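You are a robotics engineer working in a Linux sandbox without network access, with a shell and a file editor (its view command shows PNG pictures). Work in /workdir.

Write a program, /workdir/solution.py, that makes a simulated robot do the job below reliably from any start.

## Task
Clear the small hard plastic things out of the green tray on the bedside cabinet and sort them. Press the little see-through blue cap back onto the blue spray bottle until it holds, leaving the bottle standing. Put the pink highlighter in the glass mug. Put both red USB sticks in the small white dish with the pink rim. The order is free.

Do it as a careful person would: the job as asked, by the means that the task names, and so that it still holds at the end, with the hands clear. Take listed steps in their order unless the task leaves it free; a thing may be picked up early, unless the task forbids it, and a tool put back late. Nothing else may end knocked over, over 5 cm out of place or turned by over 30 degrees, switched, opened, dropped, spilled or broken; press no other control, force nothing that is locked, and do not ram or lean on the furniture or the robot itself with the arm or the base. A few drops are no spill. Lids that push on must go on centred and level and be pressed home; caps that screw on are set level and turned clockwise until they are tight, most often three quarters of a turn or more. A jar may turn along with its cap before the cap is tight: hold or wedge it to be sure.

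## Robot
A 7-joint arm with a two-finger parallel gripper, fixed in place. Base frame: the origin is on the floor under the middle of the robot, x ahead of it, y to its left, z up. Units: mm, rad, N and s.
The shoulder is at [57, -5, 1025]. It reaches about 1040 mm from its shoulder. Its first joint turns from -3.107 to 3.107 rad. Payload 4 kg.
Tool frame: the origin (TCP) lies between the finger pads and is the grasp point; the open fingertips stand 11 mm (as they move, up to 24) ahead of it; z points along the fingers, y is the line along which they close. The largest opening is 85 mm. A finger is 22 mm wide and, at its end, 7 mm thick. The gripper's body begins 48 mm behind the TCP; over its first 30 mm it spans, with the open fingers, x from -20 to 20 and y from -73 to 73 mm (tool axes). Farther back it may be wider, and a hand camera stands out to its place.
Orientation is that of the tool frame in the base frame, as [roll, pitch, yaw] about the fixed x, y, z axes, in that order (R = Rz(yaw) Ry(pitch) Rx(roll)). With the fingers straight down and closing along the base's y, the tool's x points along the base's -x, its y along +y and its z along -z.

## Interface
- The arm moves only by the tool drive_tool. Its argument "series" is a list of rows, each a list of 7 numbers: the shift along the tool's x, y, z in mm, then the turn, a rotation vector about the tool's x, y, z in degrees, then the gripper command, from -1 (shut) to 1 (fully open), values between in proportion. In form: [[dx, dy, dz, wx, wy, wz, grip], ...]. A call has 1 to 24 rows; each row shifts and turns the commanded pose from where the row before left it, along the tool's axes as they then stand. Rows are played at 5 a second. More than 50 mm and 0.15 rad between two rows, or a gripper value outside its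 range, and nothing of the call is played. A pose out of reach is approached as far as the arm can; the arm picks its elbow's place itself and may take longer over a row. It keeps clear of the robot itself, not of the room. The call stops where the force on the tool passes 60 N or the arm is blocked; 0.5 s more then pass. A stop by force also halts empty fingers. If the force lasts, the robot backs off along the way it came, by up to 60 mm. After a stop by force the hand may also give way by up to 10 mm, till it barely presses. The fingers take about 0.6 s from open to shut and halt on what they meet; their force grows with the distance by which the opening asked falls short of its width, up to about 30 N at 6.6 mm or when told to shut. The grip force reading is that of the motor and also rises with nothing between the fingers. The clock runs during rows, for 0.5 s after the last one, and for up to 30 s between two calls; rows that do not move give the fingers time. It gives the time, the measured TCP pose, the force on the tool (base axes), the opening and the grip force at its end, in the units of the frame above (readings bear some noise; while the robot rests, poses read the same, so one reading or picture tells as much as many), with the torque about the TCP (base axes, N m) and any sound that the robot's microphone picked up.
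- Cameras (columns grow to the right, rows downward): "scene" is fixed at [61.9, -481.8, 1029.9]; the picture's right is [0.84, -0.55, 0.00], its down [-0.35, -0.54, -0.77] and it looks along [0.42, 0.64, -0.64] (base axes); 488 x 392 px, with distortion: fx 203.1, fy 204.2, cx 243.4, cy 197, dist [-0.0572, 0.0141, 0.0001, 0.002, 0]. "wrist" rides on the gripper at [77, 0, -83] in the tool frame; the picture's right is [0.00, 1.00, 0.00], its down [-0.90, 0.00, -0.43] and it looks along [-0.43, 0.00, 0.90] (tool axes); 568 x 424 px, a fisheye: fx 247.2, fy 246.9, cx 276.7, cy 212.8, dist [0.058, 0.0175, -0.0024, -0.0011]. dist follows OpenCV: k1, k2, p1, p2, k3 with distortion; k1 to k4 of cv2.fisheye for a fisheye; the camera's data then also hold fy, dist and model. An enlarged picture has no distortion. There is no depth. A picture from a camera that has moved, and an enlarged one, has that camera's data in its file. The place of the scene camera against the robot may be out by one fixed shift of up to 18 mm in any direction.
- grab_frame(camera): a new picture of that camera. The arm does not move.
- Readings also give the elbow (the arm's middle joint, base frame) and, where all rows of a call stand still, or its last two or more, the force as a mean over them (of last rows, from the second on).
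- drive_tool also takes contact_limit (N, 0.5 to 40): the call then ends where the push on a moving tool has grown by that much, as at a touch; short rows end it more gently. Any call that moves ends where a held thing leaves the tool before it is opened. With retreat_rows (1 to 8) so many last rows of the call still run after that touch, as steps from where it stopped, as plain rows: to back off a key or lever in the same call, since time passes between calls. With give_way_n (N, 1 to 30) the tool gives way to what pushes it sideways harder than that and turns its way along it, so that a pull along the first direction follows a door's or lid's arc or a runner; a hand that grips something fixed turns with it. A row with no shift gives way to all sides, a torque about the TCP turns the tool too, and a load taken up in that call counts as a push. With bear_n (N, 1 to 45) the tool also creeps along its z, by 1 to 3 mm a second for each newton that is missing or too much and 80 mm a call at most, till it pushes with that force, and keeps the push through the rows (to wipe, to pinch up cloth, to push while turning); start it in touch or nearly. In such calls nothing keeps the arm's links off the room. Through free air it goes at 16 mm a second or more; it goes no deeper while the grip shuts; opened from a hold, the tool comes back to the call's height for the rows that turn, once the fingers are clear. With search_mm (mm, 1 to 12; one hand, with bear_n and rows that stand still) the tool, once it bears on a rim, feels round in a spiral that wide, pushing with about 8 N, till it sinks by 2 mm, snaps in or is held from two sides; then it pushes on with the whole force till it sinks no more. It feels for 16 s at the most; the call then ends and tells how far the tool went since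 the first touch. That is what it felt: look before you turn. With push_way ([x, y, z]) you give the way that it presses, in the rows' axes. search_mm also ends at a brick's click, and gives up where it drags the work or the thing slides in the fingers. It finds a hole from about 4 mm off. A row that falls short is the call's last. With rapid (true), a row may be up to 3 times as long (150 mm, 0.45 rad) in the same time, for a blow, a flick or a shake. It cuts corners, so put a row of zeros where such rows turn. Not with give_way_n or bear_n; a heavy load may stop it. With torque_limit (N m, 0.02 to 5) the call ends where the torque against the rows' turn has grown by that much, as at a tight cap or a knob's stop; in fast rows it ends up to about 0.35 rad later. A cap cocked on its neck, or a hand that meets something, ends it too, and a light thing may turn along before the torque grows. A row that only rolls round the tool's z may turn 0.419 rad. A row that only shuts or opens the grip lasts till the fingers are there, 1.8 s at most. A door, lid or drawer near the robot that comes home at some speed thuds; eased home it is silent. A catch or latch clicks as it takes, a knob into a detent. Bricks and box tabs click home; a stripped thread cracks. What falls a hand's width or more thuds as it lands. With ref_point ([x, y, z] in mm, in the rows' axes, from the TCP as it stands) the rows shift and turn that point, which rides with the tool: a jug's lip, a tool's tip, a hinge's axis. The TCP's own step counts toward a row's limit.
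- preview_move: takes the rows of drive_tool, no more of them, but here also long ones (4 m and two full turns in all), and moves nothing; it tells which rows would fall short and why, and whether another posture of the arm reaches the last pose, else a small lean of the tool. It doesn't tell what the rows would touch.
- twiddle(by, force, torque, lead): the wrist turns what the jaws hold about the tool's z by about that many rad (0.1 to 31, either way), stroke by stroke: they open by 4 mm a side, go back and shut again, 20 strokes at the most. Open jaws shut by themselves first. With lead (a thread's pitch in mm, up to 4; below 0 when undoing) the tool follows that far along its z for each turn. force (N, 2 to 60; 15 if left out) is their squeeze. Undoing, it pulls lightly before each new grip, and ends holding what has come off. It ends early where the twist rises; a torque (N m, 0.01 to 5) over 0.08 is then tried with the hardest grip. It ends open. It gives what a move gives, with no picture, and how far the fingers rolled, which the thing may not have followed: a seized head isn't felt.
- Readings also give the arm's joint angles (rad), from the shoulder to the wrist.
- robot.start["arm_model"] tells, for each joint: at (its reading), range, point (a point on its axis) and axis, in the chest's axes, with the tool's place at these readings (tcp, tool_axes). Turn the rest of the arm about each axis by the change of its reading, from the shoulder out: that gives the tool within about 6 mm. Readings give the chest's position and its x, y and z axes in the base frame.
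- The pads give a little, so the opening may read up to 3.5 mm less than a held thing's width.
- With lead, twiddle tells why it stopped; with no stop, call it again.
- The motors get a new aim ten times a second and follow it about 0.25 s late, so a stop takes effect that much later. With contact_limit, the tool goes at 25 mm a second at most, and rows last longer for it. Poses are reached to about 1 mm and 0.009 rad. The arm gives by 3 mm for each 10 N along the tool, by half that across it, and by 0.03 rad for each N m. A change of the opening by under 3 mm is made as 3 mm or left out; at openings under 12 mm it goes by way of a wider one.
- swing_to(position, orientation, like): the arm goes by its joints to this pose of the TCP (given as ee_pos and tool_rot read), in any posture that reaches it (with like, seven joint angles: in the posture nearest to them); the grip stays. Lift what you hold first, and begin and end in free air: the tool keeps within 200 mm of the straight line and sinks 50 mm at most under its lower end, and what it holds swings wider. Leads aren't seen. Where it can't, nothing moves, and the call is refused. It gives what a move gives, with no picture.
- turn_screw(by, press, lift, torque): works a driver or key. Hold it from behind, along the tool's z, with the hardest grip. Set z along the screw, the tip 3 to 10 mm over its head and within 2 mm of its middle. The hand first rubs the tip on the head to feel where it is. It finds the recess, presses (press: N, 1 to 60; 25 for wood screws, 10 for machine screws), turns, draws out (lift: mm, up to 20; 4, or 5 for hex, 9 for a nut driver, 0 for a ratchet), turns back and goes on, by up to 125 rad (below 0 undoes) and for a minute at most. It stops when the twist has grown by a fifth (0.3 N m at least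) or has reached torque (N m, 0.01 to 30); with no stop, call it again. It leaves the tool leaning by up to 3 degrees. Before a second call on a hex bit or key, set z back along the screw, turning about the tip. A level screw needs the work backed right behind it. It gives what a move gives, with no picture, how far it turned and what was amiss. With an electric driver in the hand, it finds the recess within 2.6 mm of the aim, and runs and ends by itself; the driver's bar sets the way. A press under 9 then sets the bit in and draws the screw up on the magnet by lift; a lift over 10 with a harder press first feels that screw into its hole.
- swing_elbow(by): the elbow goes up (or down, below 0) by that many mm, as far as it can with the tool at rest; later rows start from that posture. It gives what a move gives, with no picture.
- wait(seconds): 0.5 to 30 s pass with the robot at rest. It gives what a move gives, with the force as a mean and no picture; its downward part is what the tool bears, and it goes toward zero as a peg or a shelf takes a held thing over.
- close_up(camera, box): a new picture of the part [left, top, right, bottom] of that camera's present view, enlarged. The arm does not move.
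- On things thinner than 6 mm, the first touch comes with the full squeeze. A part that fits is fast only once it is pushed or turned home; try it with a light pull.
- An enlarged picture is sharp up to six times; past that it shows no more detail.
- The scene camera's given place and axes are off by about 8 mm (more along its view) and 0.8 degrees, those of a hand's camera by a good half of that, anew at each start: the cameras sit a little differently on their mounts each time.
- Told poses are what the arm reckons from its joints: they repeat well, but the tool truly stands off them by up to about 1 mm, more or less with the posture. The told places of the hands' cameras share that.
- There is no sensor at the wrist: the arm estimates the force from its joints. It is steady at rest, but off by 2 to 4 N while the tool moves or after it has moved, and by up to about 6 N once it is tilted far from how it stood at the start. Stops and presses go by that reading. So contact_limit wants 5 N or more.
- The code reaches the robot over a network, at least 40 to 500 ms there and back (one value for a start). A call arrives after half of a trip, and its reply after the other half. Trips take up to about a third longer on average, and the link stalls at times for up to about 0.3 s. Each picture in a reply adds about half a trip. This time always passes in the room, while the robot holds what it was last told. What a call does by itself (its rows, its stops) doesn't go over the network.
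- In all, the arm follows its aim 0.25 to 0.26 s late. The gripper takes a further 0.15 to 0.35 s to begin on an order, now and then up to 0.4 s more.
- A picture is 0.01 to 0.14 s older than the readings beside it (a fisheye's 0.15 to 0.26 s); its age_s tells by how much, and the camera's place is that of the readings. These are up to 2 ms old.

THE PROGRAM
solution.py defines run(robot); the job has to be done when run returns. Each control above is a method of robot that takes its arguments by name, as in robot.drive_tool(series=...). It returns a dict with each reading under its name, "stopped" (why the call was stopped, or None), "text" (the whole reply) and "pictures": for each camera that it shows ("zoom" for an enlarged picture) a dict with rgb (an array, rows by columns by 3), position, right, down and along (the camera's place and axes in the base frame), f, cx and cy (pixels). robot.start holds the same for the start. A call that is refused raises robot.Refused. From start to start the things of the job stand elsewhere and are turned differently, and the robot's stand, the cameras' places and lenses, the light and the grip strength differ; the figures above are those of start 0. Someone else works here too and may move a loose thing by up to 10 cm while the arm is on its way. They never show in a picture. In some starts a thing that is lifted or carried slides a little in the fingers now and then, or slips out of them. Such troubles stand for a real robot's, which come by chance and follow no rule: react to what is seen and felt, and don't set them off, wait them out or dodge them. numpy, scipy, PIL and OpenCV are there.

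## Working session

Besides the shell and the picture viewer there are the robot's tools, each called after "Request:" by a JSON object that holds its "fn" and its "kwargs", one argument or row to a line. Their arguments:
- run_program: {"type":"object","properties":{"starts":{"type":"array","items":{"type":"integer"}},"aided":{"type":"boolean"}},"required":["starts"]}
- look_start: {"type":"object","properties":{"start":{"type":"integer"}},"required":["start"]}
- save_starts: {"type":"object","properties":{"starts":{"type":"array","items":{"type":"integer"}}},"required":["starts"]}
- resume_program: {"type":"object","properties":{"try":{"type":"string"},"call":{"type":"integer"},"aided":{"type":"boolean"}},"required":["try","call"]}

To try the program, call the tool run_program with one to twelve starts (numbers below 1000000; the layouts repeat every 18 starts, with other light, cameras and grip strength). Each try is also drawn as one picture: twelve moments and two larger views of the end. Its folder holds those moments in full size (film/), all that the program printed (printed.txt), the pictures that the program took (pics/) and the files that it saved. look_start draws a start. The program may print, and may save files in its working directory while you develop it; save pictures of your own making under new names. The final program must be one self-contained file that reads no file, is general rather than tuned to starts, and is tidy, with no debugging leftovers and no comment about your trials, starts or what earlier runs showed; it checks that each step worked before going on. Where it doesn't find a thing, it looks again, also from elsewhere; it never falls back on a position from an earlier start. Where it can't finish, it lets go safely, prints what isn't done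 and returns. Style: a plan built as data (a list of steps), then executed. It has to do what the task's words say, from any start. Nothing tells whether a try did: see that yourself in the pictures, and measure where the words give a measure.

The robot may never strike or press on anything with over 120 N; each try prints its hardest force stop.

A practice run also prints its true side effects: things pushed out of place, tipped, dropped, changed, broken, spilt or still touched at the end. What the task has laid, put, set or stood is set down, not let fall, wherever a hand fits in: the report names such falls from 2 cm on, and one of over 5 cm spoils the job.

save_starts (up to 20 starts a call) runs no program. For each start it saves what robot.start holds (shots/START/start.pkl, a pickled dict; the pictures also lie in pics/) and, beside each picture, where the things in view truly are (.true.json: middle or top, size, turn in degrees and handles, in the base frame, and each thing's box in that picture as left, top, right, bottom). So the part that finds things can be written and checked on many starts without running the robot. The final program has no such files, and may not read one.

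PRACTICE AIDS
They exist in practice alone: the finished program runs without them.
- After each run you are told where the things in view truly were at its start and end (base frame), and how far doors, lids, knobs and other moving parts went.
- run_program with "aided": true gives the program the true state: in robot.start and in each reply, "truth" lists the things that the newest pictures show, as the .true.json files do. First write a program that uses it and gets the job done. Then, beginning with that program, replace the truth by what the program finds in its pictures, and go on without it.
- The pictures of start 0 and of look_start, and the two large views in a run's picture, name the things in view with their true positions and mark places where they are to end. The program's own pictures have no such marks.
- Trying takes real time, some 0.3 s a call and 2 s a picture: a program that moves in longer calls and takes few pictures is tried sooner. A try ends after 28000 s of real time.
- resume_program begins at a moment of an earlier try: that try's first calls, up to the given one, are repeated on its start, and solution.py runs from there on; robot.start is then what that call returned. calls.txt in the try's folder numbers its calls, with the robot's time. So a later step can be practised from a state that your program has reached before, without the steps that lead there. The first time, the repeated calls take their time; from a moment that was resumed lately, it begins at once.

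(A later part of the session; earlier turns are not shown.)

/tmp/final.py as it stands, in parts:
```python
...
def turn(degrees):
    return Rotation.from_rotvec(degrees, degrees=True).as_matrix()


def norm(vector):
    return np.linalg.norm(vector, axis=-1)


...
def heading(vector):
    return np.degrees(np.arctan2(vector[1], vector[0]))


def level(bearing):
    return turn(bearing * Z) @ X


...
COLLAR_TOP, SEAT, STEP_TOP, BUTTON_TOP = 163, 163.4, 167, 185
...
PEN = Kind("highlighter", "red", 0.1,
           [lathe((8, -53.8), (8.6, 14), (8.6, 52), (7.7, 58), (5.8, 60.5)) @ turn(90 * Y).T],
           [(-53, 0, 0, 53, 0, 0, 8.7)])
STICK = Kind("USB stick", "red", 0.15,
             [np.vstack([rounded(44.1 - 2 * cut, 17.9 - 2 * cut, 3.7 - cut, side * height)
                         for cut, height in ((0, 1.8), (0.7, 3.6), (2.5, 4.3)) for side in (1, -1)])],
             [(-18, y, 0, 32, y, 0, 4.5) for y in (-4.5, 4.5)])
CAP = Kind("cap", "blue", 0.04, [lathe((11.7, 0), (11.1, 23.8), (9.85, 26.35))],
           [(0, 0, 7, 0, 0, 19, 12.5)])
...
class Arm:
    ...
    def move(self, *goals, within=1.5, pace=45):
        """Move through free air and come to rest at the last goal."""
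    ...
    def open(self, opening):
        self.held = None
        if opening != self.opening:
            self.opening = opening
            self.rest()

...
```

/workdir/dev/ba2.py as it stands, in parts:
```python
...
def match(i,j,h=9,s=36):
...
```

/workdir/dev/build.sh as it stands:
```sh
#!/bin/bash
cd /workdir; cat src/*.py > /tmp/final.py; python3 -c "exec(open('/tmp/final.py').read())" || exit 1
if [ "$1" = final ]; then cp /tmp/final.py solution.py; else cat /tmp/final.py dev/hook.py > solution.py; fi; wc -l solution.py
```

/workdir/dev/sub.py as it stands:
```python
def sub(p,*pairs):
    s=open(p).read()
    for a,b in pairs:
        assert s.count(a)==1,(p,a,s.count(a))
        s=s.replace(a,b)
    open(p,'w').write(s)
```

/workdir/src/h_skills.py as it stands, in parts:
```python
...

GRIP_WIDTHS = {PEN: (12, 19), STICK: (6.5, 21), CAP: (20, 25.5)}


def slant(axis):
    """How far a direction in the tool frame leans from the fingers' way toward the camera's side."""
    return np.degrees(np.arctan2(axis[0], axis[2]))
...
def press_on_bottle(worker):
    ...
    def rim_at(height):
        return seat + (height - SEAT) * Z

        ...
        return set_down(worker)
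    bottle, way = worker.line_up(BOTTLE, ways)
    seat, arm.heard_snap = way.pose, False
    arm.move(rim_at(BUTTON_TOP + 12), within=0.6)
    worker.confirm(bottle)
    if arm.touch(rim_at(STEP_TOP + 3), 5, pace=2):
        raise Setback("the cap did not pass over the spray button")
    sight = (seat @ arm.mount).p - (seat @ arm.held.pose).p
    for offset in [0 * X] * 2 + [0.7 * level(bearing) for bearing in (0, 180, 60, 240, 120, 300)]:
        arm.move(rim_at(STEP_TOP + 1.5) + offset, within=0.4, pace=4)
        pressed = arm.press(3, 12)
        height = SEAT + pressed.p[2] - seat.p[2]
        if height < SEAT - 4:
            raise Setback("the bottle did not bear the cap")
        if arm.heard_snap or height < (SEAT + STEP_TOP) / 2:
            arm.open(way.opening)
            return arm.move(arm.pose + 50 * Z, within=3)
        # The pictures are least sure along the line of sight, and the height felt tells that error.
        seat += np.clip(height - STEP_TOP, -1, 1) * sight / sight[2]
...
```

Request:
{"fn": "run_program", "kwargs": {
  "starts": [114,115,116,117,118,119],
  "aided": true
}}

```text
start 114: the program ran to its end; ended at 320 s after 182 calls; force stops 0; side effects: none; picture: runs/029_start114/film.png
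truly, at the start (base frame, mm): blue spray bottle middle [724.0, 207.0, 555.0], turned -131.0 degrees; highlighter middle [697.0, -131.0, 484.0], turned -45.0 degrees; glass mug middle [762.0, 141.0, 516.0], turned -135.0 degrees; usb stick middle [693.0, -169.0, 480.0], turned -45.0 degrees; trinket dish middle [500.0, 56.0, 484.0], turned -143.0 degrees; usb stick middle [720.0, -114.0, 480.0], turned -45.0 degrees; blue spray button middle [724.0, 207.0, 650.0], slid to -0.0 (shut 0.0, open 5.0); lotion pump middle [673.0, 250.0, 613.0], slid to -0.0 (shut 0.0, open 6.0); bedside socket switch middle [515.0, 422.0, 1046.0], turned to 5.0 degrees (shut -5.0, open 5.0); lotion pump bottle middle [674.0, 250.0, 537.0], turned -115.0 degrees; bedside charger middle [629.0, 203.0, 485.0], turned -155.0 degrees; bedside wide usb plug middle [648.0, 162.0, 486.0], turned -155.0 degrees; bedside charging cable middle [717.0, 19.0, 474.0]
truly, at the end (base frame, mm): blue spray bottle middle [724.0, 207.0, 555.0], turned -131.0 degrees; highlighter middle [779.0, 169.0, 536.0], turned -111.0 degrees; glass mug middle [762.0, 141.0, 516.0], turned -135.0 degrees; usb stick middle [491.0, 48.0, 484.0], turned -48.0 degrees; trinket dish middle [499.0, 57.0, 484.0], turned -145.0 degrees; usb stick middle [514.0, 63.0, 487.0], turned -60.0 degrees; spray cap middle [724.0, 207.0, 649.0], turned -30.0 degrees; blue spray button middle [724.0, 207.0, 650.0], slid to -0.0 (shut 0.0, open 5.0); lotion pump middle [673.0, 250.0, 613.0], slid to -0.0 (shut 0.0, open 6.0); lotion pump bottle middle [674.0, 250.0, 537.0], turned -115.0 degrees; bedside wide usb plug middle [648.0, 162.0, 486.0], turned -155.0 degrees; bedside charger middle [629.0, 203.0, 485.0], turned -155.0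 degrees; hair tie crimp middle [843.0, 31.0, 532.0], turned -44.0 degrees; hair tie middle [857.0, 18.0, 532.0]; bedside charging cable middle [717.0, 19.0, 474.0]; wipes lid middle [878.0, -1.0, 528.0], turned to -0.0 degrees (shut 0.0, open 150.0)
truly, parts that move: blue spray button slides from 0 (shut) to 5 (open) mm: -0 at the start, -0 to -0 on the way, -0 at the end; lotion pump slides from 0 (shut) to 6 (open) mm: -0 at the start, -0 to -0 on the way, -0 at the end; bedside socket switch turns from -5 (shut) to 5 (open) degrees: 5 at the start, 5 to 5 on the way, 5 at the end; clipper lever turns from 0 (shut) to 40 (open) degrees: -0 at the start, -0 to -0 on the way, -0 at the end; wipes lid turns from 0 (shut) to 150 (open) degrees: -0 at the start, -0 to -0 on the way, -0 at the end; upper inner bedside drawer slides from 0 (shut) to 226 (open) mm: 0 at the start, 0 to 0 on the way, 0 at the end
Setback: the USB stick is no longer where it was.
The USB stick lies too tight to be grasped and is slid aside.
All done.

start 115: the program ran to its end; ended at 321 s after 151 calls; force stops 0; side effects: none; picture: runs/029_start115/film.png
truly, at the start (base frame, mm): blue spray bottle middle [674.0, 245.0, 555.0], turned 55.0 degrees; highlighter middle [661.0, -95.0, 484.0], turned -45.0 degrees; glass mug middle [727.0, 176.0, 516.0], turned 45.0 degrees; usb stick middle [658.0, -134.0, 480.0], turned -45.0 degrees; trinket dish middle [489.0, 77.0, 484.0], turned 111.0 degrees; usb stick middle [685.0, -79.0, 480.0], turned -45.0 degrees; blue spray button middle [674.0, 245.0, 650.0], slid to -0.0 (shut 0.0, open 5.0); lotion pump middle [638.0, 286.0, 613.0], slid to -0.0 (shut 0.0, open 6.0); bedside socket switch middle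 [479.0, 458.0, 1046.0], turned to 5.0 degrees (shut -5.0, open 5.0); lotion pump bottle middle [638.0, 285.0, 537.0], turned -115.0 degrees; bedside wide usb plug middle [612.0, 198.0, 486.0], turned -155.0 degrees; bedside charger middle [593.0, 239.0, 485.0], turned -155.0 degrees
truly, at the end (base frame, mm): blue spray bottle middle [675.0, 245.0, 555.0], turned 55.0 degrees; highlighter middle [724.0, 173.0, 536.0], turned -135.0 degrees; glass mug middle [727.0, 176.0, 516.0], turned 45.0 degrees; usb stick middle [478.0, 65.0, 487.0], turned -48.0 degrees; trinket dish middle [489.0, 78.0, 484.0], turned 113.0 degrees; usb stick middle [498.0, 86.0, 484.0], turned -40.0 degrees; spray cap middle [675.0, 245.0, 649.0], turned -19.0 degrees; blue spray button middle [675.0, 245.0, 650.0], slid to -0.0 (shut 0.0, open 5.0); lotion pump middle [638.0, 286.0, 613.0], slid to -0.0 (shut 0.0, open 6.0); lotion pump bottle middle [638.0, 285.0, 537.0], turned -115.0 degrees; bedside charger middle [593.0, 239.0, 485.0], turned -155.0 degrees; bedside wide usb plug middle [612.0, 198.0, 486.0], turned -155.0 degrees; hair tie crimp middle [808.0, 67.0, 532.0], turned -44.0 degrees; bedside charging cable middle [682.0, 55.0, 474.0]; hair tie middle [822.0, 53.0, 532.0]; wipes lid middle [843.0, 34.0, 528.0], turned to -0.0 degrees (shut 0.0, open 150.0)
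truly, parts that move: blue spray button slides from 0 (shut) to 5 (open) mm: -0 at the start, -0 to -0 on the way, -0 at the end; lotion pump slides from 0 (shut) to 6 (open) mm: -0 at the start, -0 to -0 on the way, -0 at the end; bedside socket switch turns from -5 (shut) to 5 (open) degrees: 5 at the start, 5 to 5 on the way, 5 at the end; clipper lever turns from 0 (shut) to 40 (open) degrees: -0 at the start, -0 to -0 on the way, -0 at the end; wipes lid turns from 0 (shut) to 150 (open) degrees: -0 at the start, -0 to -0 on the way, -0 at the end; upper inner bedside drawer slides from 0 (shut) to 226 (open) mm: 0 at the start, 0 to 0 on the way, 0 at the end
All done.

start 116: the program ran to its end; ended at 295 s after 146 calls; force stops 0; side effects: none; picture: runs/029_start116/film.png
truly, at the start (base frame, mm): blue spray bottle middle [639.0, 210.0, 555.0], turned 55.0 degrees; highlighter middle [626.0, -131.0, 484.0], turned -45.0 degrees; glass mug middle [692.0, 141.0, 516.0], turned 45.0 degrees; usb stick middle [622.0, -169.0, 480.0], turned -45.0 degrees; trinket dish middle [437.0, 60.0, 484.0], turned -9.0 degrees; usb stick middle [649.0, -114.0, 480.0], turned -45.0 degrees; blue spray button middle [639.0, 210.0, 650.0], slid to -0.0 (shut 0.0, open 5.0); lotion pump middle [602.0, 250.0, 613.0], slid to -0.0 (shut 0.0, open 6.0); bedside charging cable middle [647.0, 19.0, 474.0]; bedside wide usb plug middle [577.0, 162.0, 486.0], turned -155.0 degrees; lotion pump bottle middle [603.0, 250.0, 537.0], turned -115.0 degrees; hair tie middle [786.0, 18.0, 532.0]; bedside charger middle [558.0, 203.0, 485.0], turned -155.0 degrees; clipper lever middle [736.0, -19.0, 480.0], turned to -0.0 degrees (shut 0.0, open 40.0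); wipes lid middle [808.0, -1.0, 528.0], turned to -0.0 degrees (shut 0.0, open 150.0); nail clipper middle [737.0, -20.0, 476.0], turned -42.0 degrees
truly, at the end (base frame, mm): blue spray bottle middle [639.0, 210.0, 555.0], turned 55.0 degrees; highlighter middle [689.0, 137.0, 536.0], turned -133.0 degrees; glass mug middle [692.0, 141.0, 516.0], turned 45.0 degrees; usb stick middle [447.0, 69.0, 485.0], turned -42.0 degrees; trinket dish middle [437.0, 61.0, 484.0], turned -8.0 degrees; usb stick middle [427.0, 49.0, 487.0], turned -48.0 degrees; spray cap middle [639.0, 210.0, 649.0], turned -30.0 degrees; blue spray button middle [639.0, 210.0, 650.0], slid to -0.0 (shut 0.0, open 5.0); lotion pump middle [602.0, 250.0, 613.0], slid to -0.0 (shut 0.0, open 6.0); lotion pump bottle middle [603.0, 250.0, 537.0], turned -115.0 degrees; bedside charger middle [558.0, 203.0, 485.0], turned -155.0 degrees; bedside wide usb plug middle [577.0, 162.0, 486.0], turned -155.0 degrees; hair tie crimp middle [772.0, 31.0, 532.0], turned -44.0 degrees; bedside charging cable middle [647.0, 19.0, 474.0]; hair tie middle [786.0, 18.0, 532.0]; wipes lid middle [808.0, -1.0, 528.0], turned to -0.0 degrees (shut 0.0, open 150.0)
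truly, parts that move: blue spray button slides from 0 (shut) to 5 (open) mm: -0 at the start, -0 to -0 on the way, -0 at the end; lotion pump slides from 0 (shut) to 6 (open) mm: -0 at the start, -0 to -0 on the way, -0 at the end; clipper lever turns from 0 (shut) to 40 (open) degrees: -0 at the start, -0 to -0 on the way, -0 at the end; wipes lid turns from 0 (shut) to 150 (open) degrees: -0 at the start, -0 to -0 on the way, -0 at the end; bedside socket switch turns from -5 (shut) to 5 (open) degrees: 5 at the start, 5 to 5 on the way, 5 at the end; upper inner bedside drawer slides from 0 (shut) to 226 (open) mm: 0 at the start, 0 to 0 on the way, 0 at the end
All done.

start 117: the program ran to its end; ended at 276 s after 164 calls; force stops 0; side effects: none; picture: runs/029_start117/film.png
truly, at the start (base frame, mm): blue spray bottle middle [556.0, 168.0, 555.0], turned -44.0 degrees; highlighter middle [732.0, -95.0, 484.0], turned -45.0 degrees; glass mug middle [798.0, 176.0, 516.0], turned 45.0 degrees; usb stick middle [728.0, -134.0, 480.0], turned -45.0 degrees; trinket dish middle [593.0, 7.0, 484.0], turned -153.0 degrees; usb stick middle [755.0, -79.0, 480.0], turned -45.0 degrees; blue spray button middle [556.0, 168.0, 650.0], slid to -0.0 (shut 0.0, open 5.0); lotion pump middle [708.0, 286.0, 613.0], slid to -0.0 (shut 0.0, open 6.0); bedside wide usb plug middle [683.0, 198.0, 486.0], turned -155.0 degrees; bedside charger middle [664.0, 239.0, 485.0], turned -155.0 degrees; lotion pump bottle middle [709.0, 285.0, 537.0], turned -115.0 degrees; bedside charging cable middle [753.0, 55.0, 474.0]; bedside socket switch middle [550.0, 458.0, 1046.0], turned to 5.0 degrees (shut -5.0, open 5.0)
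truly, at the end (base frame, mm): blue spray bottle middle [555.0, 167.0, 555.0], turned -44.0 degrees; highlighter middle [795.0, 173.0, 536.0], turned -134.0 degrees; glass mug middle [798.0, 176.0, 516.0], turned 45.0 degrees; usb stick middle [604.0, 17.0, 486.0], turned -42.0 degrees; trinket dish middle [593.0, 9.0, 484.0], turned -151.0 degrees; usb stick middle [585.0, 0.0, 484.0], turned -43.0 degrees; spray cap middle [555.0, 167.0, 649.0], turned -15.0 degrees; blue spray button middle [555.0, 167.0, 650.0], slid to -0.0 (shut 0.0, open 5.0); lotion pump middle [708.0, 286.0, 613.0], slid to -0.0 (shut 0.0, open 6.0); bedside charger middle [664.0, 239.0, 485.0], turned -155.0 degrees; lotion pump bottle middle [709.0, 285.0, 537.0], turned -115.0 degrees; bedside wide usb plug middle [683.0, 198.0, 486.0], turned -155.0 degrees; bedside charging cable middle [753.0, 55.0, 474.0]; nail clipper middle [843.0, 16.0, 476.0], turned -42.0 degrees; clipper lever middle [842.0, 16.0, 480.0], turned to -0.0 degrees (shut 0.0, open 40.0); hair tie middle [893.0, 53.0, 532.0]
truly, parts that move: blue spray button slides from 0 (shut) to 5 (open) mm: -0 at the start, -0 to -0 on the way, -0 at the end; lotion pump slides from 0 (shut) to 6 (open) mm: -0 at the start, -0 to -0 on the way, -0 at the end; bedside socket switch turns from -5 (shut) to 5 (open) degrees: 5 at the start, 5 to 5 on the way, 5 at the end; clipper lever turns from 0 (shut) to 40 (open) degrees: -0 at the start, -0 to -0 on the way, -0 at the end; wipes lid turns from 0 (shut) to 150 (open) degrees: -0 at the start, -0 to -0 on the way, -0 at the end; upper inner bedside drawer slides from 0 (shut) to 226 (open) mm: 0 at the start, 0 to 0 on the way, 0 at the end
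Setback: the USB stick is no longer where it was.
All done.

start 118: the program ran to its end; ended at 310 s after 184 calls; force stops 0; side effects: none; picture: runs/029_start118/film.png
truly, at the start (base frame, mm): blue spray bottle middle [639.0, 210.0, 555.0], turned 55.0 degrees; highlighter middle [626.0, -131.0, 484.0], turned -45.0 degrees; glass mug middle [685.0, 120.0, 516.0], turned 135.0 degrees; usb stick middle [622.0, -169.0, 480.0], turned -45.0 degrees; trinket dish middle [465.0, 14.0, 484.0], turned 32.0 degrees; usb stick middle [649.0, -114.0, 480.0], turned -45.0 degrees; blue spray button middle [639.0, 210.0, 650.0], slid to -0.0 (shut 0.0, open 5.0); lotion pump middle [602.0, 250.0, 613.0], slid to -0.0 (shut 0.0, open 6.0); bedside wide usb plug middle [577.0, 162.0, 486.0], turned -155.0 degrees; lotion pump bottle middle [603.0, 250.0, 537.0], turned -115.0 degrees; bedside charging cable middle [647.0, 19.0, 474.0]; bedside charger middle [558.0, 203.0, 485.0], turned -155.0 degrees; hair tie middle [786.0, 18.0, 532.0]; clipper lever middle [736.0, -19.0, 480.0], turned to -0.0 degrees (shut 0.0, open 40.0); wipes lid middle [808.0, -1.0, 528.0], turned to -0.0 degrees (shut 0.0, open 150.0); nail clipper middle [737.0, -20.0, 476.0], turned -42.0 degrees
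truly, at the end (base frame, mm): blue spray bottle middle [639.0, 210.0, 555.0], turned 55.0 degrees; highlighter middle [709.0, 117.0, 536.0], turned -136.0 degrees; glass mug middle [685.0, 120.0, 516.0], turned 135.0 degrees; usb stick middle [458.0, 6.0, 484.0], turned -50.0 degrees; trinket dish middle [464.0, 14.0, 484.0], turned 33.0 degrees; usb stick middle [475.0, 23.0, 486.0], turned -45.0 degrees; spray cap middle [639.0, 210.0, 649.0], turned -30.0 degrees; blue spray button middle [639.0, 210.0, 650.0], slid to -0.0 (shut 0.0, open 5.0); lotion pump middle [602.0, 250.0, 613.0], slid to -0.0 (shut 0.0, open 6.0); lotion pump bottle middle [603.0, 250.0, 537.0], turned -115.0 degrees; bedside charger middle [558.0, 203.0, 485.0], turned -155.0 degrees; bedside wide usb plug middle [577.0, 162.0, 486.0], turned -155.0 degrees; hair tie crimp middle [772.0, 31.0, 532.0], turned -44.0 degrees; bedside charging cable middle [647.0, 19.0, 474.0]; hair tie middle [786.0, 18.0, 532.0]; wipes lid middle [808.0, -1.0, 528.0], turned to -0.0 degrees (shut 0.0, open 150.0)
truly, parts that move: blue spray button slides from 0 (shut) to 5 (open) mm: -0 at the start, -0 to -0 on the way, -0 at the end; lotion pump slides from 0 (shut) to 6 (open) mm: -0 at the start, -0 to -0 on the way, -0 at the end; clipper lever turns from 0 (shut) to 40 (open) degrees: -0 at the start, -0 to -0 on the way, -0 at the end; wipes lid turns from 0 (shut) to 150 (open) degrees: -0 at the start, -0 to -0 on the way, -0 at the end; upper inner bedside drawer slides from 0 (shut) to 226 (open) mm: 0 at the start, 0 to 0 on the way, 0 at the end
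All done.

start 119: the program ran to its end; ended at 301 s after 154 calls; force stops 0; side effects: none; picture: runs/029_start119/film.png
truly, at the start (base frame, mm): blue spray bottle middle [710.0, 280.0, 555.0], turned 55.0 degrees; highlighter middle [697.0, -60.0, 484.0], turned -45.0 degrees; glass mug middle [763.0, 211.0, 516.0], turned 45.0 degrees; usb stick middle [693.0, -99.0, 480.0], turned -45.0 degrees; trinket dish middle [544.0, 50.0, 484.0], turned 45.0 degrees; usb stick middle [720.0, -44.0, 480.0], turned -45.0 degrees; lotion pump middle [673.0, 321.0, 613.0], slid to -0.0 (shut 0.0, open 6.0); bedside socket switch middle [515.0, 493.0, 1046.0], turned to 5.0 degrees (shut -5.0, open 5.0); bedside wide usb plug middle [648.0, 233.0, 486.0], turned -155.0 degrees; bedside charger middle [628.0, 274.0, 485.0], turned -155.0 degrees; lotion pump bottle middle [674.0, 321.0, 537.0], turned -115.0 degrees
truly, at the end (base frame, mm): blue spray bottle middle [709.0, 280.0, 555.0], turned 55.0 degrees; highlighter middle [758.0, 209.0, 536.0], turned -131.0 degrees; glass mug middle [763.0, 211.0, 516.0], turned 45.0 degrees; usb stick middle [535.0, 40.0, 484.0], turned -47.0 degrees; trinket dish middle [544.0, 50.0, 484.0], turned 45.0 degrees; usb stick middle [555.0, 55.0, 485.0], turned -60.0 degrees; spray cap middle [709.0, 280.0, 649.0], turned -16.0 degrees; blue spray button middle [709.0, 280.0, 650.0], slid to -0.0 (shut 0.0, open 5.0); lotion pump middle [673.0, 321.0, 613.0], slid to -0.0 (shut 0.0, open 6.0); lotion pump bottle middle [674.0, 321.0, 537.0], turned -115.0 degrees; bedside charger middle [628.0, 274.0, 485.0], turned -155.0 degrees; bedside wide usb plug middle [648.0, 233.0, 486.0], turned -155.0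 degrees; hair tie crimp middle [843.0, 102.0, 532.0], turned -44.0 degrees; bedside charging cable middle [717.0, 90.0, 474.0]; hair tie middle [857.0, 89.0, 532.0]; wipes lid middle [878.0, 70.0, 528.0], turned to -0.0 degrees (shut 0.0, open 150.0)
truly, parts that move: lotion pump slides from 0 (shut) to 6 (open) mm: -0 at the start, -0 to -0 on the way, -0 at the end; bedside socket switch turns from -5 (shut) to 5 (open) degrees: 5 at the start, 5 to 5 on the way, 5 at the end; blue spray button slides from 0 (shut) to 5 (open) mm: -0 at the start, -0 to -0 on the way, -0 at the end; clipper lever turns from 0 (shut) to 40 (open) degrees: -0 at the start, -0 to -0 on the way, -0 at the end; wipes lid turns from 0 (shut) to 150 (open) degrees: -0 at the start, -0 to -0 on the way, -0 at the end; upper inner bedside drawer slides from 0 (shut) to 226 (open) mm: 0 at the start, 0 to 0 on the way, 0 at the end
All done.
```

```bash
cd /workdir && for s in 114 115 116 117 118 119; do echo "== $s"; grep -E "mount|inspect spray|hold cap|confirm spray|press|cap on" runs/029_start$s/notes.txt | cut -c1-420 | sed 's/np.float64//g'; done
```

```text
== 114
[6] mount 0.9400921658986175 [-1.  -0.3  1.7]
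[11] mount 0.9400921658986175 [-1.  -0.3  1.7]
[13] mount 0.9400921658986175 [-1.  -0.3  1.7]
[153] hold cap [ 1.8  0.1 32.4] slant 15.2 [-0.4  0.6 -0.3] 23.1
[157] inspect spray bottle (array([723.1, 205.9, 472.4]), array([-0.9, -1.1,  0.9]), 'yaw -0.0', [0.0, -0.0, 1.0], ['0.95', '0.90'])
[158] hold cap [ 1.8  0.1 32.4] slant 15.1 [-0.8 -0.5 -0.7] 23.1
[160] confirm spray bottle True 0.89 [0.3 0.4 0.7] off: ['0.04', '0.18', '0.00', '0.03', '0.05', '0.00']
[171] press [718.5 201.3 667. ] True [([718.7, 201.0, 671.9], 0.3), ([718.6, 200.9, 673.3], 0.0), ([718.5, 201.2, 672.0], 1.0), ([718.6, 201.3, 670.3], 4.0), ([718.2, 200.9, 668.3], 4.9), ([718.4, 201.2, 668.1], 8.0), ([718.3, 201.3, 667.1], 10.1), ([718.5, 201.3, 667.0], 14.0), ([718.1, 201.2, 667.2], 1.1)]
[182] inspect spray bottle (array([723.5, 206.3, 472.3]), array([-0.5, -0.7,  0.8]), 'yaw 0.0', [0.0, -0.0, 1.0], ['0.83', '0.83'])
[182] cap on bottle True []
== 115
[6] mount 0.8986175115207373 [-2.6  3.3 10.1]
[11] mount 0.8986175115207373 [-2.6  3.3 10.1]
[13] mount 0.8986175115207373 [-2.6  3.3 10.1]
[121] hold cap [ 2.5 -0.  31.8] slant 15.4 [-0.1 -0.1 -0.5] 23.6
[125] inspect spray bottle (array([674.1, 244.9, 471.9]), array([ 0.1, -0.1,  0.4]), 'yaw 0.0', [0.0, -0.0, 1.0], ['0.87', '0.88'])
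[126] hold cap [ 2.3  0.  31.8] slant 14.1 [-0.5 -0.6  0. ] 23.2
[131] confirm spray bottle True 0.88 [-0.3 -0.2  0.5] off: ['0.05', '0.20', '0.00', '0.05', '0.17', '0.00']
[140] press [670.7 240.9 666.5] True [([669.9, 240.7, 673.8], 1.4), ([670.0, 240.7, 671.8], 1.7), ([670.9, 240.9, 670.1], 4.0), ([671.2, 241.4, 670.0], 5.8), ([670.6, 241.2, 667.7], 7.9), ([670.7, 240.8, 666.6], 9.5), ([670.5, 241.0, 666.6], 12.7), ([670.7, 240.9, 666.5], 16.7), ([671.1, 240.9, 666.7], 2.6)]
[151] inspect spray bottle (array([674.3, 244.8, 472.1]), array([-0.7, -0.2,  0.6]), 'yaw 0.0', [0.0, -0.0, 1.0], ['0.78', '0.69'])
[151] cap on bottle True []
== 116
[6] mount 0.8387096774193549 [ 0.9 -0.1  1.4]
[11] mount 0.8387096774193549 [ 0.9 -0.1  1.4]
[13] mount 0.8387096774193549 [ 0.9 -0.1  1.4]
[119] hold cap [ 2.3  0.  33. ] slant 15.3 [-0.3 -0.5  0.1] 23.1
[124] inspect spray bottle (array([638.9, 208.9, 472.2]), array([-0.1, -1.1,  0.7]), 'yaw -0.0', [0.0, -0.0, 1.0], ['0.97', '0.89'])
[125] hold cap [ 2.3  0.  32.9] slant 15.1 [-0.3 -0.2 -0. ] 23.1
[127] confirm spray bottle True 0.88 [-0.3  0.2  0.4] off: ['0.04', '0.17', '0.00', '0.03', '0.02', '0.00']
[135] press [634.3 204.3 667.6] True [([634.4, 204.3, 701.4], 2.5), ([634.8, 205.0, 675.1], 1.5), ([634.2, 204.4, 673.2], 0.7), ([635.1, 204.1, 671.2], 3.3), ([634.3, 204.3, 668.8], 4.8), ([634.3, 204.3, 668.6], 8.6), ([634.4, 204.3, 667.6], 12.1), ([634.3, 204.3, 667.6], 15.9), ([634.4, 204.7, 667.7], 3.8)]
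[146] inspect spray bottle (array([639.2, 209.1, 472.2]), array([ 0.2, -0.9,  0.7]), 'yaw 0.0', [0.0, -0.0, 1.0], ['0.83', '0.72'])
[146] cap on bottle True []
== 117
[6] mount 0.8894009216589862 [-6.   2.5  2.1]
[11] mount 0.8894009216589862 [-6.   2.5  2.1]
[13] mount 0.8894009216589862 [-6.   2.5  2.1]
[137] hold cap [ 2.9  0.  32.7] slant 14.7 [ 0.3 -0.1  0.6] 23.7
[141] inspect spray bottle (array([556.6, 168.1, 472.8]), array([0.6, 0.1, 1.3]), 'yaw 0.0', [0.0, 0.0, 1.0], ['0.96', '0.91'])
[142] hold cap [ 2.9  0.2 32.6] slant 14.5 [-0.5 -0.2  0.6] 23.7
[145] confirm spray bottle True 0.90 [-0.  -0.5  0.3] off: ['0.04', '0.19', '0.02', '0.00', '0.21', '0.00']
[153] press [552.2 164.4 668.1] True [([553.0, 164.0, 702.3], 1.6), ([553.3, 163.8, 674.5], 2.1), ([552.9, 164.6, 673.6], 2.1), ([552.5, 164.6, 671.8], 4.5), ([552.1, 164.4, 669.5], 5.5), ([552.1, 164.2, 669.4], 9.2), ([552.2, 164.3, 668.2], 12.7), ([552.2, 164.4, 668.1], 19.3), ([551.1, 164.1, 668.5], 1.8)]
[164] inspect spray bottle (array([556. , 167.2, 472.5]), array([1. , 0.2, 1. ]), 'yaw 0.0', [0.0, 0.0, 1.0], ['0.74', '0.70'])
[164] cap on bottle True []
== 118
[6] mount 0.8110599078341014 [4.  2.4 2. ]
[11] mount 0.8110599078341014 [4.  2.4 2. ]
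[13] mount 0.8110599078341014 [4.  2.4 2. ]
[126] hold cap [ 2.4 -0.  32.2] slant 14.8 [-0.1 -0.5  0.2] 23.1
[131] inspect spray bottle (array([639.5, 209.7, 472. ]), array([ 0.5, -0.3,  0.5]), 'yaw -0.0', [0.0, -0.0, 1.0], ['0.86', '0.92'])
[132] hold cap [ 2.3 -0.  32.2] slant 14.8 [ 0.2 -0.1  0.2] 23.1
[134] confirm spray bottle True 0.90 [-0.5 -0.4  0.4] off: ['0.01', '0.18', '0.00', '0.03', '0.09', '0.00']
[144] press [636.2 205.8 670.6] False [([635.2, 204.9, 672.6], 0.6), ([635.2, 206.2, 671.6], 0.7), ([636.0, 205.4, 673.0], 0.1), ([634.5, 205.4, 672.0], -0.1), ([635.2, 205.8, 670.8], 3.6), ([635.1, 205.5, 670.7], 7.3), ([635.1, 205.9, 670.6], 11.2), ([636.2, 205.8, 670.6], 15.4), ([636.7, 205.9, 671.0], 1.9)]
[153] press [637.1 205.6 670.7] False [([635.8, 205.3, 671.0], -0.2), ([635.3, 206.1, 671.9], -0.6), ([634.3, 205.6, 673.0], -0.1), ([635.8, 205.3, 672.0], -0.1), ([636.4, 205.9, 670.8], 3.3), ([635.9, 205.9, 670.6], 6.3), ([637.1, 205.8, 670.8], 11.0), ([637.1, 205.6, 670.7], 14.9), ([637.3, 205.5, 671.0], 1.8)]
[162] press [637.2 205.5 670.6] False [([636.1, 206.1, 671.0], -0.1), ([636.4, 205.3, 672.2], -0.1), ([635.3, 205.4, 672.4], -0.4), ([635.9, 205.2, 672.4], -0.5), ([636.2, 205.4, 670.9], 1.8), ([636.4, 205.5, 670.8], 5.8), ([636.7, 205.6, 670.8], 9.9), ([637.2, 205.5, 670.6], 14.1), ([637.0, 205.5, 670.8], 1.9)]
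[172] press [635.4 205.3 667.1] True [([635.2, 205.6, 671.9], -1.6), ([633.6, 205.8, 671.9], -1.7), ([634.1, 205.3, 672.0], -1.9), ([635.5, 205.7, 670.7], 1.3), ([635.6, 205.4, 670.6], 5.4), ([636.5, 205.7, 670.6], 9.4), ([635.2, 205.4, 667.1], 9.1), ([635.4, 205.3, 667.1], 13.5), ([635.9, 205.4, 667.4], -0.8)]
[184] inspect spray bottle (array([639.8, 210. , 472.3]), array([ 0.8, -0. ,  0.8]), 'yaw 0.0', [0.0, -0.0, 1.0], ['0.80', '0.72'])
[184] cap on bottle True []
== 119
[6] mount 0.9124423963133641 [ 1.8 -2.  -6.8]
[11] mount 0.9124423963133641 [ 1.8 -2.  -6.8]
[13] mount 0.9124423963133641 [ 1.8 -2.  -6.8]
[123] hold cap [ 1.6  0.1 31.5] slant 15.6 [-0.2 -0.8  0.2] 23.2
[127] inspect spray bottle (array([709.9, 279.5, 472.4]), array([-0.1, -0.5,  0.9]), 'yaw 0.0', [0.0, -0.0, 1.0], ['0.96', '0.92'])
[128] hold cap [ 1.5  0.1 31.6] slant 15.4 [-0.3 -0.6 -0.1] 23.2
[131] confirm spray bottle True 0.90 [-0.6 -0.6  0.3] off: ['0.03', '0.15', '0.00', '0.03', '0.05', '0.00']
[143] press [705.1 274.5 666.1] True [([705.6, 274.6, 671.6], -0.3), ([705.7, 274.2, 671.6], 0.5), ([705.3, 274.4, 669.9], 2.6), ([705.3, 274.4, 669.7], 6.4), ([705.5, 274.3, 669.6], 9.6), ([704.6, 274.2, 666.6], 8.3), ([704.8, 274.4, 666.5], 11.9), ([705.1, 274.5, 666.1], 15.7), ([705.0, 274.3, 666.3], 2.5)]
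[154] inspect spray bottle (array([708.8, 279.3, 472.3]), array([-0.2, -0.7,  0.8]), 'yaw -0.0', [0.0, -0.0, 1.0], ['0.84', '0.82'])
[154] cap on bottle True []
```

```bash
cd /workdir && for f in runs/02[0-9]_*/notes.txt; do n=$(grep -c "\] press" $f); [ $n -gt 0 ] && echo -n "$(echo $f | cut -c6-17):$n "; done; echo; grep -E "USB|SETBACK" runs/029_start114/notes.txt | cut -c1-230 | sed -n 1,40p
```

```text
020_start13/:2 020_start14/:1 020_start15/:1 020_start16/:1 020_start19/:1 020_start24/:1 021_start20/:4 021_start22/:1 021_start23/:4 023_start21/:1 023_start27/:1 023_start30/:1 023_start31/:2 023_start32/:2 023_start33/:4 024_start21/:1 024_start34/:1 025_start21/:1 025_start27/:1 025_start34/:4 025_start35/:1 026_start36/:1 026_start37/:6 026_start38/:4 026_start39/:4 026_start40/:4 026_start41/:1 029_start114:1 029_start115:1 029_start116:1 029_start117:1 029_start118:4 029_start119:1 
[18] read top 473.3 False 0 spra[-1.9 -2.4  1.8] dish[-1.3 -1.2  1.3] mug[-4.4 -2.6  1.3] tray[-2.3  0.3  1.8] USB [-2.3 -2.2  1.6] USB [-1.7 -1.7  1.6] high[ 2.5 -5.7  1.9] cap[-2.2 -1.1  1.3]
[52] read top 473.3 True 0 spra[-1.5 -2.   1.8] dish[-1.3 -1.2  1.3] mug[-3.9 -2.5  1.3] tray[-2.3  0.2  1.8] USB [-1.7 -2.2  1.6] USB [-1.6 -1.9  1.6] cap[-2.  -1.5  1.3]
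[52] choose USB stick [ 707.7 -105.3  504.7] yaw -45 tilt 12 open 31 gap 8.8
[58] inspect USB stick (array([ 714.5, -110.2,  481. ]), array([-0.6, -1.2,  1. ]), 'yaw -45.1', [0.0, -0.0, 1.0], ['0.99', '0.99'])
[58] choose USB stick [ 713.  -108.8  504. ] yaw -45 tilt 12 open 31 gap 7.5
[60] confirm USB stick False 0.00 [0. 0. 0.] off: ['0.37', '0.08', '0.00', '0.08', '0.04', '0.00']
[60] SETBACK pick the USB stick is no longer where it was
[67] read top 473.3 True 0 spra[-1.4 -1.9  1.8] dish[-1.1 -1.2  1.3] mug[-3.6 -2.5  1.3] trayNone USB [-1.5 -1.2  1.6] USB [-1.5 -2.1  1.6] capNone
[67] choose USB stick [ 680.9 -160.4  504.7] yaw -45 tilt 12 open 31 gap 5.0
[73] inspect USB stick (array([ 687.6, -165.4,  481.4]), array([-0.4, -1.4,  1.4]), 'yaw -45.0', [0.0, -0.0, 1.0], ['0.99', '0.99'])
[73] choose USB stick [ 686.2 -164.   504.5] yaw -45 tilt 12 open 31 gap 6.3
[75] confirm USB stick True 0.99 [-0.   0.4 -0.7] off: ['0.00', '0.21', '0.07', '0.08', '0.15', '0.06']
[79] hold USB stick [-3.1  0.2 22.9] slant 80.3 [-0.5 -0.3  1.3] 18.0
[84] hold USB stick [-3.2  0.2 23.1] slant 80.1 [-0.5 -0.6  0.8] 18.0
[95] read top 473.3 True 1 spra[-1.4 -2.   1.8] dish[-1.3 -1.2  1.3] mug[-3.8 -2.8  1.3] tray[-2.5  0.4  1.8] USB [-1.6 -1.4  1.6] USB [-1.7 -1.7  1.6] cap[-2.  -1.5  1.3]
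[95] choose USB stick [ 758.1 -122.7  512.5] yaw 105 tilt -20 open 0 gap 4.1
[102] inspect USB stick (array([ 759.6, -123.2,  480.7]), array([-0.6, -0.3,  0.7]), 'yaw -46.6', [0.0, -0.0, 1.0], ['0.99', '0.99'])
[102] choose USB stick [ 756.3 -122.4  511.5] yaw 105 tilt -20 open 0 gap 4.5
[104] confirm USB stick True 0.93 [ 0.1 -0.2  0.3] off: ['0.10', '0.00', '0.06', '0.11', '0.04', '0.13']
[115] read top 473.3 True 1 spra[-1.5 -2.3  1.8] dish[-1.1 -1.3  1.3] mug[-3.5 -2.8  1.3] trayNone USB [-1.5 -1.9  1.6] USB [-1.1 -2.1  1.6] capNone
[115] choose USB stick [ 728.6 -118.2  504.7] yaw -47 tilt 12 open 25 gap 6.2
[121] inspect USB stick (array([ 734.9, -123.3,  481. ]), array([-0.2, -1.4,  1. ]), 'yaw -46.5', [-0.0, -0.0, 1.0], ['0.99', '0.99'])
[121] choose USB stick [ 733.5 -121.8  504. ] yaw -47 tilt 12 open 25 gap 5.4
[123] confirm USB stick True 0.99 [ 0.   0.7 -0.6] off: ['0.00', '0.04', '0.14', '0.28', '0.00', '0.02']
[127] hold USB stick [-2.6  0.2 23.2] slant 80.5 [-0.4 -0.   0.9] 18.0
[132] hold USB stick [-2.8  0.2 23.4] slant 80.2 [-0.8 -0.3  0.9] 18.0
[142] read top 473.3 True 2 spra[-1.2 -2.   1.8] dish[-1.  -1.1  1.3] mug[-3.3 -2.2  1.3] tray[-1.9  0.1  1.8] USB [-1.6 -1.3  1.6] USB [-1.9 -1.7 -1.4] cap[-1.5 -1.4  1.3]
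[178] read top 473.3 True 2 spra[-0.4 -0.6  1.8] dish[-1.1 -1.   1.3] mug[-3.4 -2.2  1.3] tray[-2.   0.4  1.8] USB [-1.5 -1.3  1.6] USB [-2.1 -1.6 -1.4]
```

```bash
cd /workdir && cat > /tmp/t6.py <<'E'
import glob,re,numpy as np
np.set_printoptions(precision=1,suppress=True,linewidth=200)
rows=[]
for f in sorted(glob.glob('runs/02[3-9]_*/notes.txt')):
    seat=None; P=[]
    for l in open(f):
        m=re.match(r'\[\d+\] choose spray bottle \[(.*?)\] yaw (-?\d+)',l)
        if m and not P: seat=np.array(m[1].split(),float); yaw=float(m[2])
        m=re.match(r'\[\d+\] press \[(.*?)\] (True|False) (.*)',l)
        if m: P.append((np.array(m[1].split(),float),m[2]=='True',eval(m[3])))
    if not P: continue
    r=seat[:2]/np.linalg.norm(seat[:2]); t=np.array([-r[1],r[0]])
    d=lambda p:np.array([(p-seat)[:2]@r,(p-seat)[:2]@t,(p-seat)[2]])
    # path of the last press
    print(f[5:17],'yaw',yaw,'az %.0f'%np.degrees(np.arctan2(r[1],r[0])),len(P),' '.join(str(d(p)) for p,_,_ in P))
    rows.append((len(P),d(P[0][0]),d(P[-1][0]),(P[-1][0]-seat)))
for sel in (lambda n:n==1,lambda n:n>1):
    R=[x for x in rows if sel(x[0])]
    print(len(R),'first',np.mean([x[1] for x in R],0),np.std([x[1] for x in R],0),'last',np.mean([x[2] for x in R],0),np.std([x[2] for x in R],0),'xyz',np.mean([x[3] for x in R],0))
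E
python3 /tmp/t6.py
```

```text
023_start21/ yaw 225.0 az 22 1 [-0.3  0.  -3.3]
023_start27/ yaw 225.0 az 16 1 [ 0.5 -0.4  2.6]
023_start30/ yaw 225.0 az 23 1 [0.1 0.3 0.1]
023_start31/ yaw 225.0 az 25 2 [ 1.8 -0.2  4.1] [-0.3 -0.4  0.4]
023_start32/ yaw 225.0 az 25 2 [ 1.3 -0.3  3.7] [ 0.4 -0.1  0.1]
023_start33/ yaw 225.0 az 24 4 [ 0.2 -0.4  3.2] [ 0.8 -0.1  3.1] [1.8 0.1 3.4] [-0.6  0.5 -0.1]
024_start21/ yaw 225.0 az 21 1 [-0.4  0.4 -0.1]
024_start34/ yaw 225.0 az 23 1 [-0.6 -0.1 -0.6]
025_start21/ yaw 225.0 az 21 1 [ 0.2  0.  -0.2]
025_start27/ yaw 225.0 az 16 1 [ 0.3 -0.3  2.4]
025_start34/ yaw 225.0 az 24 4 [ 1.6 -0.1  3.3] [1.3 0.2 3.2] [2.5 0.1 3.5] [1.2 0.3 3. ]
025_start35/ yaw 225.0 az 20 1 [-0.1  0.1 -0.6]
026_start36/ yaw 225.0 az 18 1 [ 0.3  0.  -0.9]
026_start37/ yaw 225.0 az 16 6 [ 1.9 -0.3  3.8] [ 0.8 -0.8  3.7] [ 2.  -0.5  3.6] [0.3 0.3 3.5] [ 2.5 -0.1  3.3] [ 0.2 -0.6  0.2]
026_start38/ yaw 225.0 az 20 4 [ 1.8 -0.2  2.9] [2.2 0.1 3.1] [ 2.3 -0.4  3.2] [ 0.5 -0.1 -0.8]
026_start39/ yaw 225.0 az 21 4 [1.2 0.6 3.4] [2.1 0.2 3.4] [ 2.  -0.   3.3] [0.5 0.2 0.3]
026_start40/ yaw 225.0 az 23 4 [ 1.3 -0.   2.1] [ 2.1 -0.2  2.2] [2.5 0.1 2.3] [ 0.7  0.8 -1. ]
026_start41/ yaw 225.0 az 18 1 [ 0.7 -0.1 -0.7]
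029_start114 yaw 225.0 az 16 1 [ 0.2  0.2 -0.5]
029_start115 yaw 225.0 az 20 1 [ 0.4 -0.3 -0.2]
029_start116 yaw 225.0 az 18 1 [-0.2 -0.  -0.4]
029_start117 yaw 225.0 az 17 1 [-0.7  0.4 -0.3]
029_start118 yaw 224.0 az 18 4 [ 1.  -0.   3.5] [ 1.8 -0.5  3.6] [ 1.9 -0.6  3.5] [ 0.1 -0.3  0. ]
029_start119 yaw 225.0 az 21 1 [-0.  -0.1 -0.6]
15 first [ 0.   0.  -0.2] [0.4 0.2 1.3] last [ 0.   0.  -0.2] [0.4 0.2 1.3] xyz [ 0.   0.  -0.2]
9 first [ 1.3 -0.1  3.3] [0.5 0.3 0.5] last [0.3 0.  0.2] [0.5 0.4 1.1] xyz [0.3 0.2 0.2]
```

```bash
cd /workdir && python3 - <<'E'
import sys; sys.path.insert(0,'dev')
from sub import sub
sub('src/h_skills.py',
("""    for offset in [0 * X] * 2 + [0.7 * level(bearing) for bearing in (0, 180, 60, 240, 120, 300)]:
        arm.move(rim_at(STEP_TOP + 1.5) + offset, within=0.4, pace=4)
""","""    for inward, aside in PRESS_SEARCH:
        arm.move(rim_at(STEP_TOP + 1.5) + turn(heading(-seat.p) * Z) @ (inward, aside, 0), within=0.4, pace=4)
"""),
("""GRIP_WIDTHS = {PEN: (12, 19), STICK: (6.5, 21), CAP: (20, 25.5)}
""","""GRIP_WIDTHS = {PEN: (12, 19), STICK: (6.5, 21), CAP: (20, 25.5)}

# Where the cap is pressed, in turn: toward the robot (a press drifts away from it) and sideways.
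PRESS_SEARCH = (0.5, 0), (1.1, 0), (0.4, 0), (0.8, 0.6), (0.8, -0.6), (-0.4, 0), (0, 0.6), (0, -0.6)
"""))
E
bash dev/build.sh
```

```text
1388 solution.py
```

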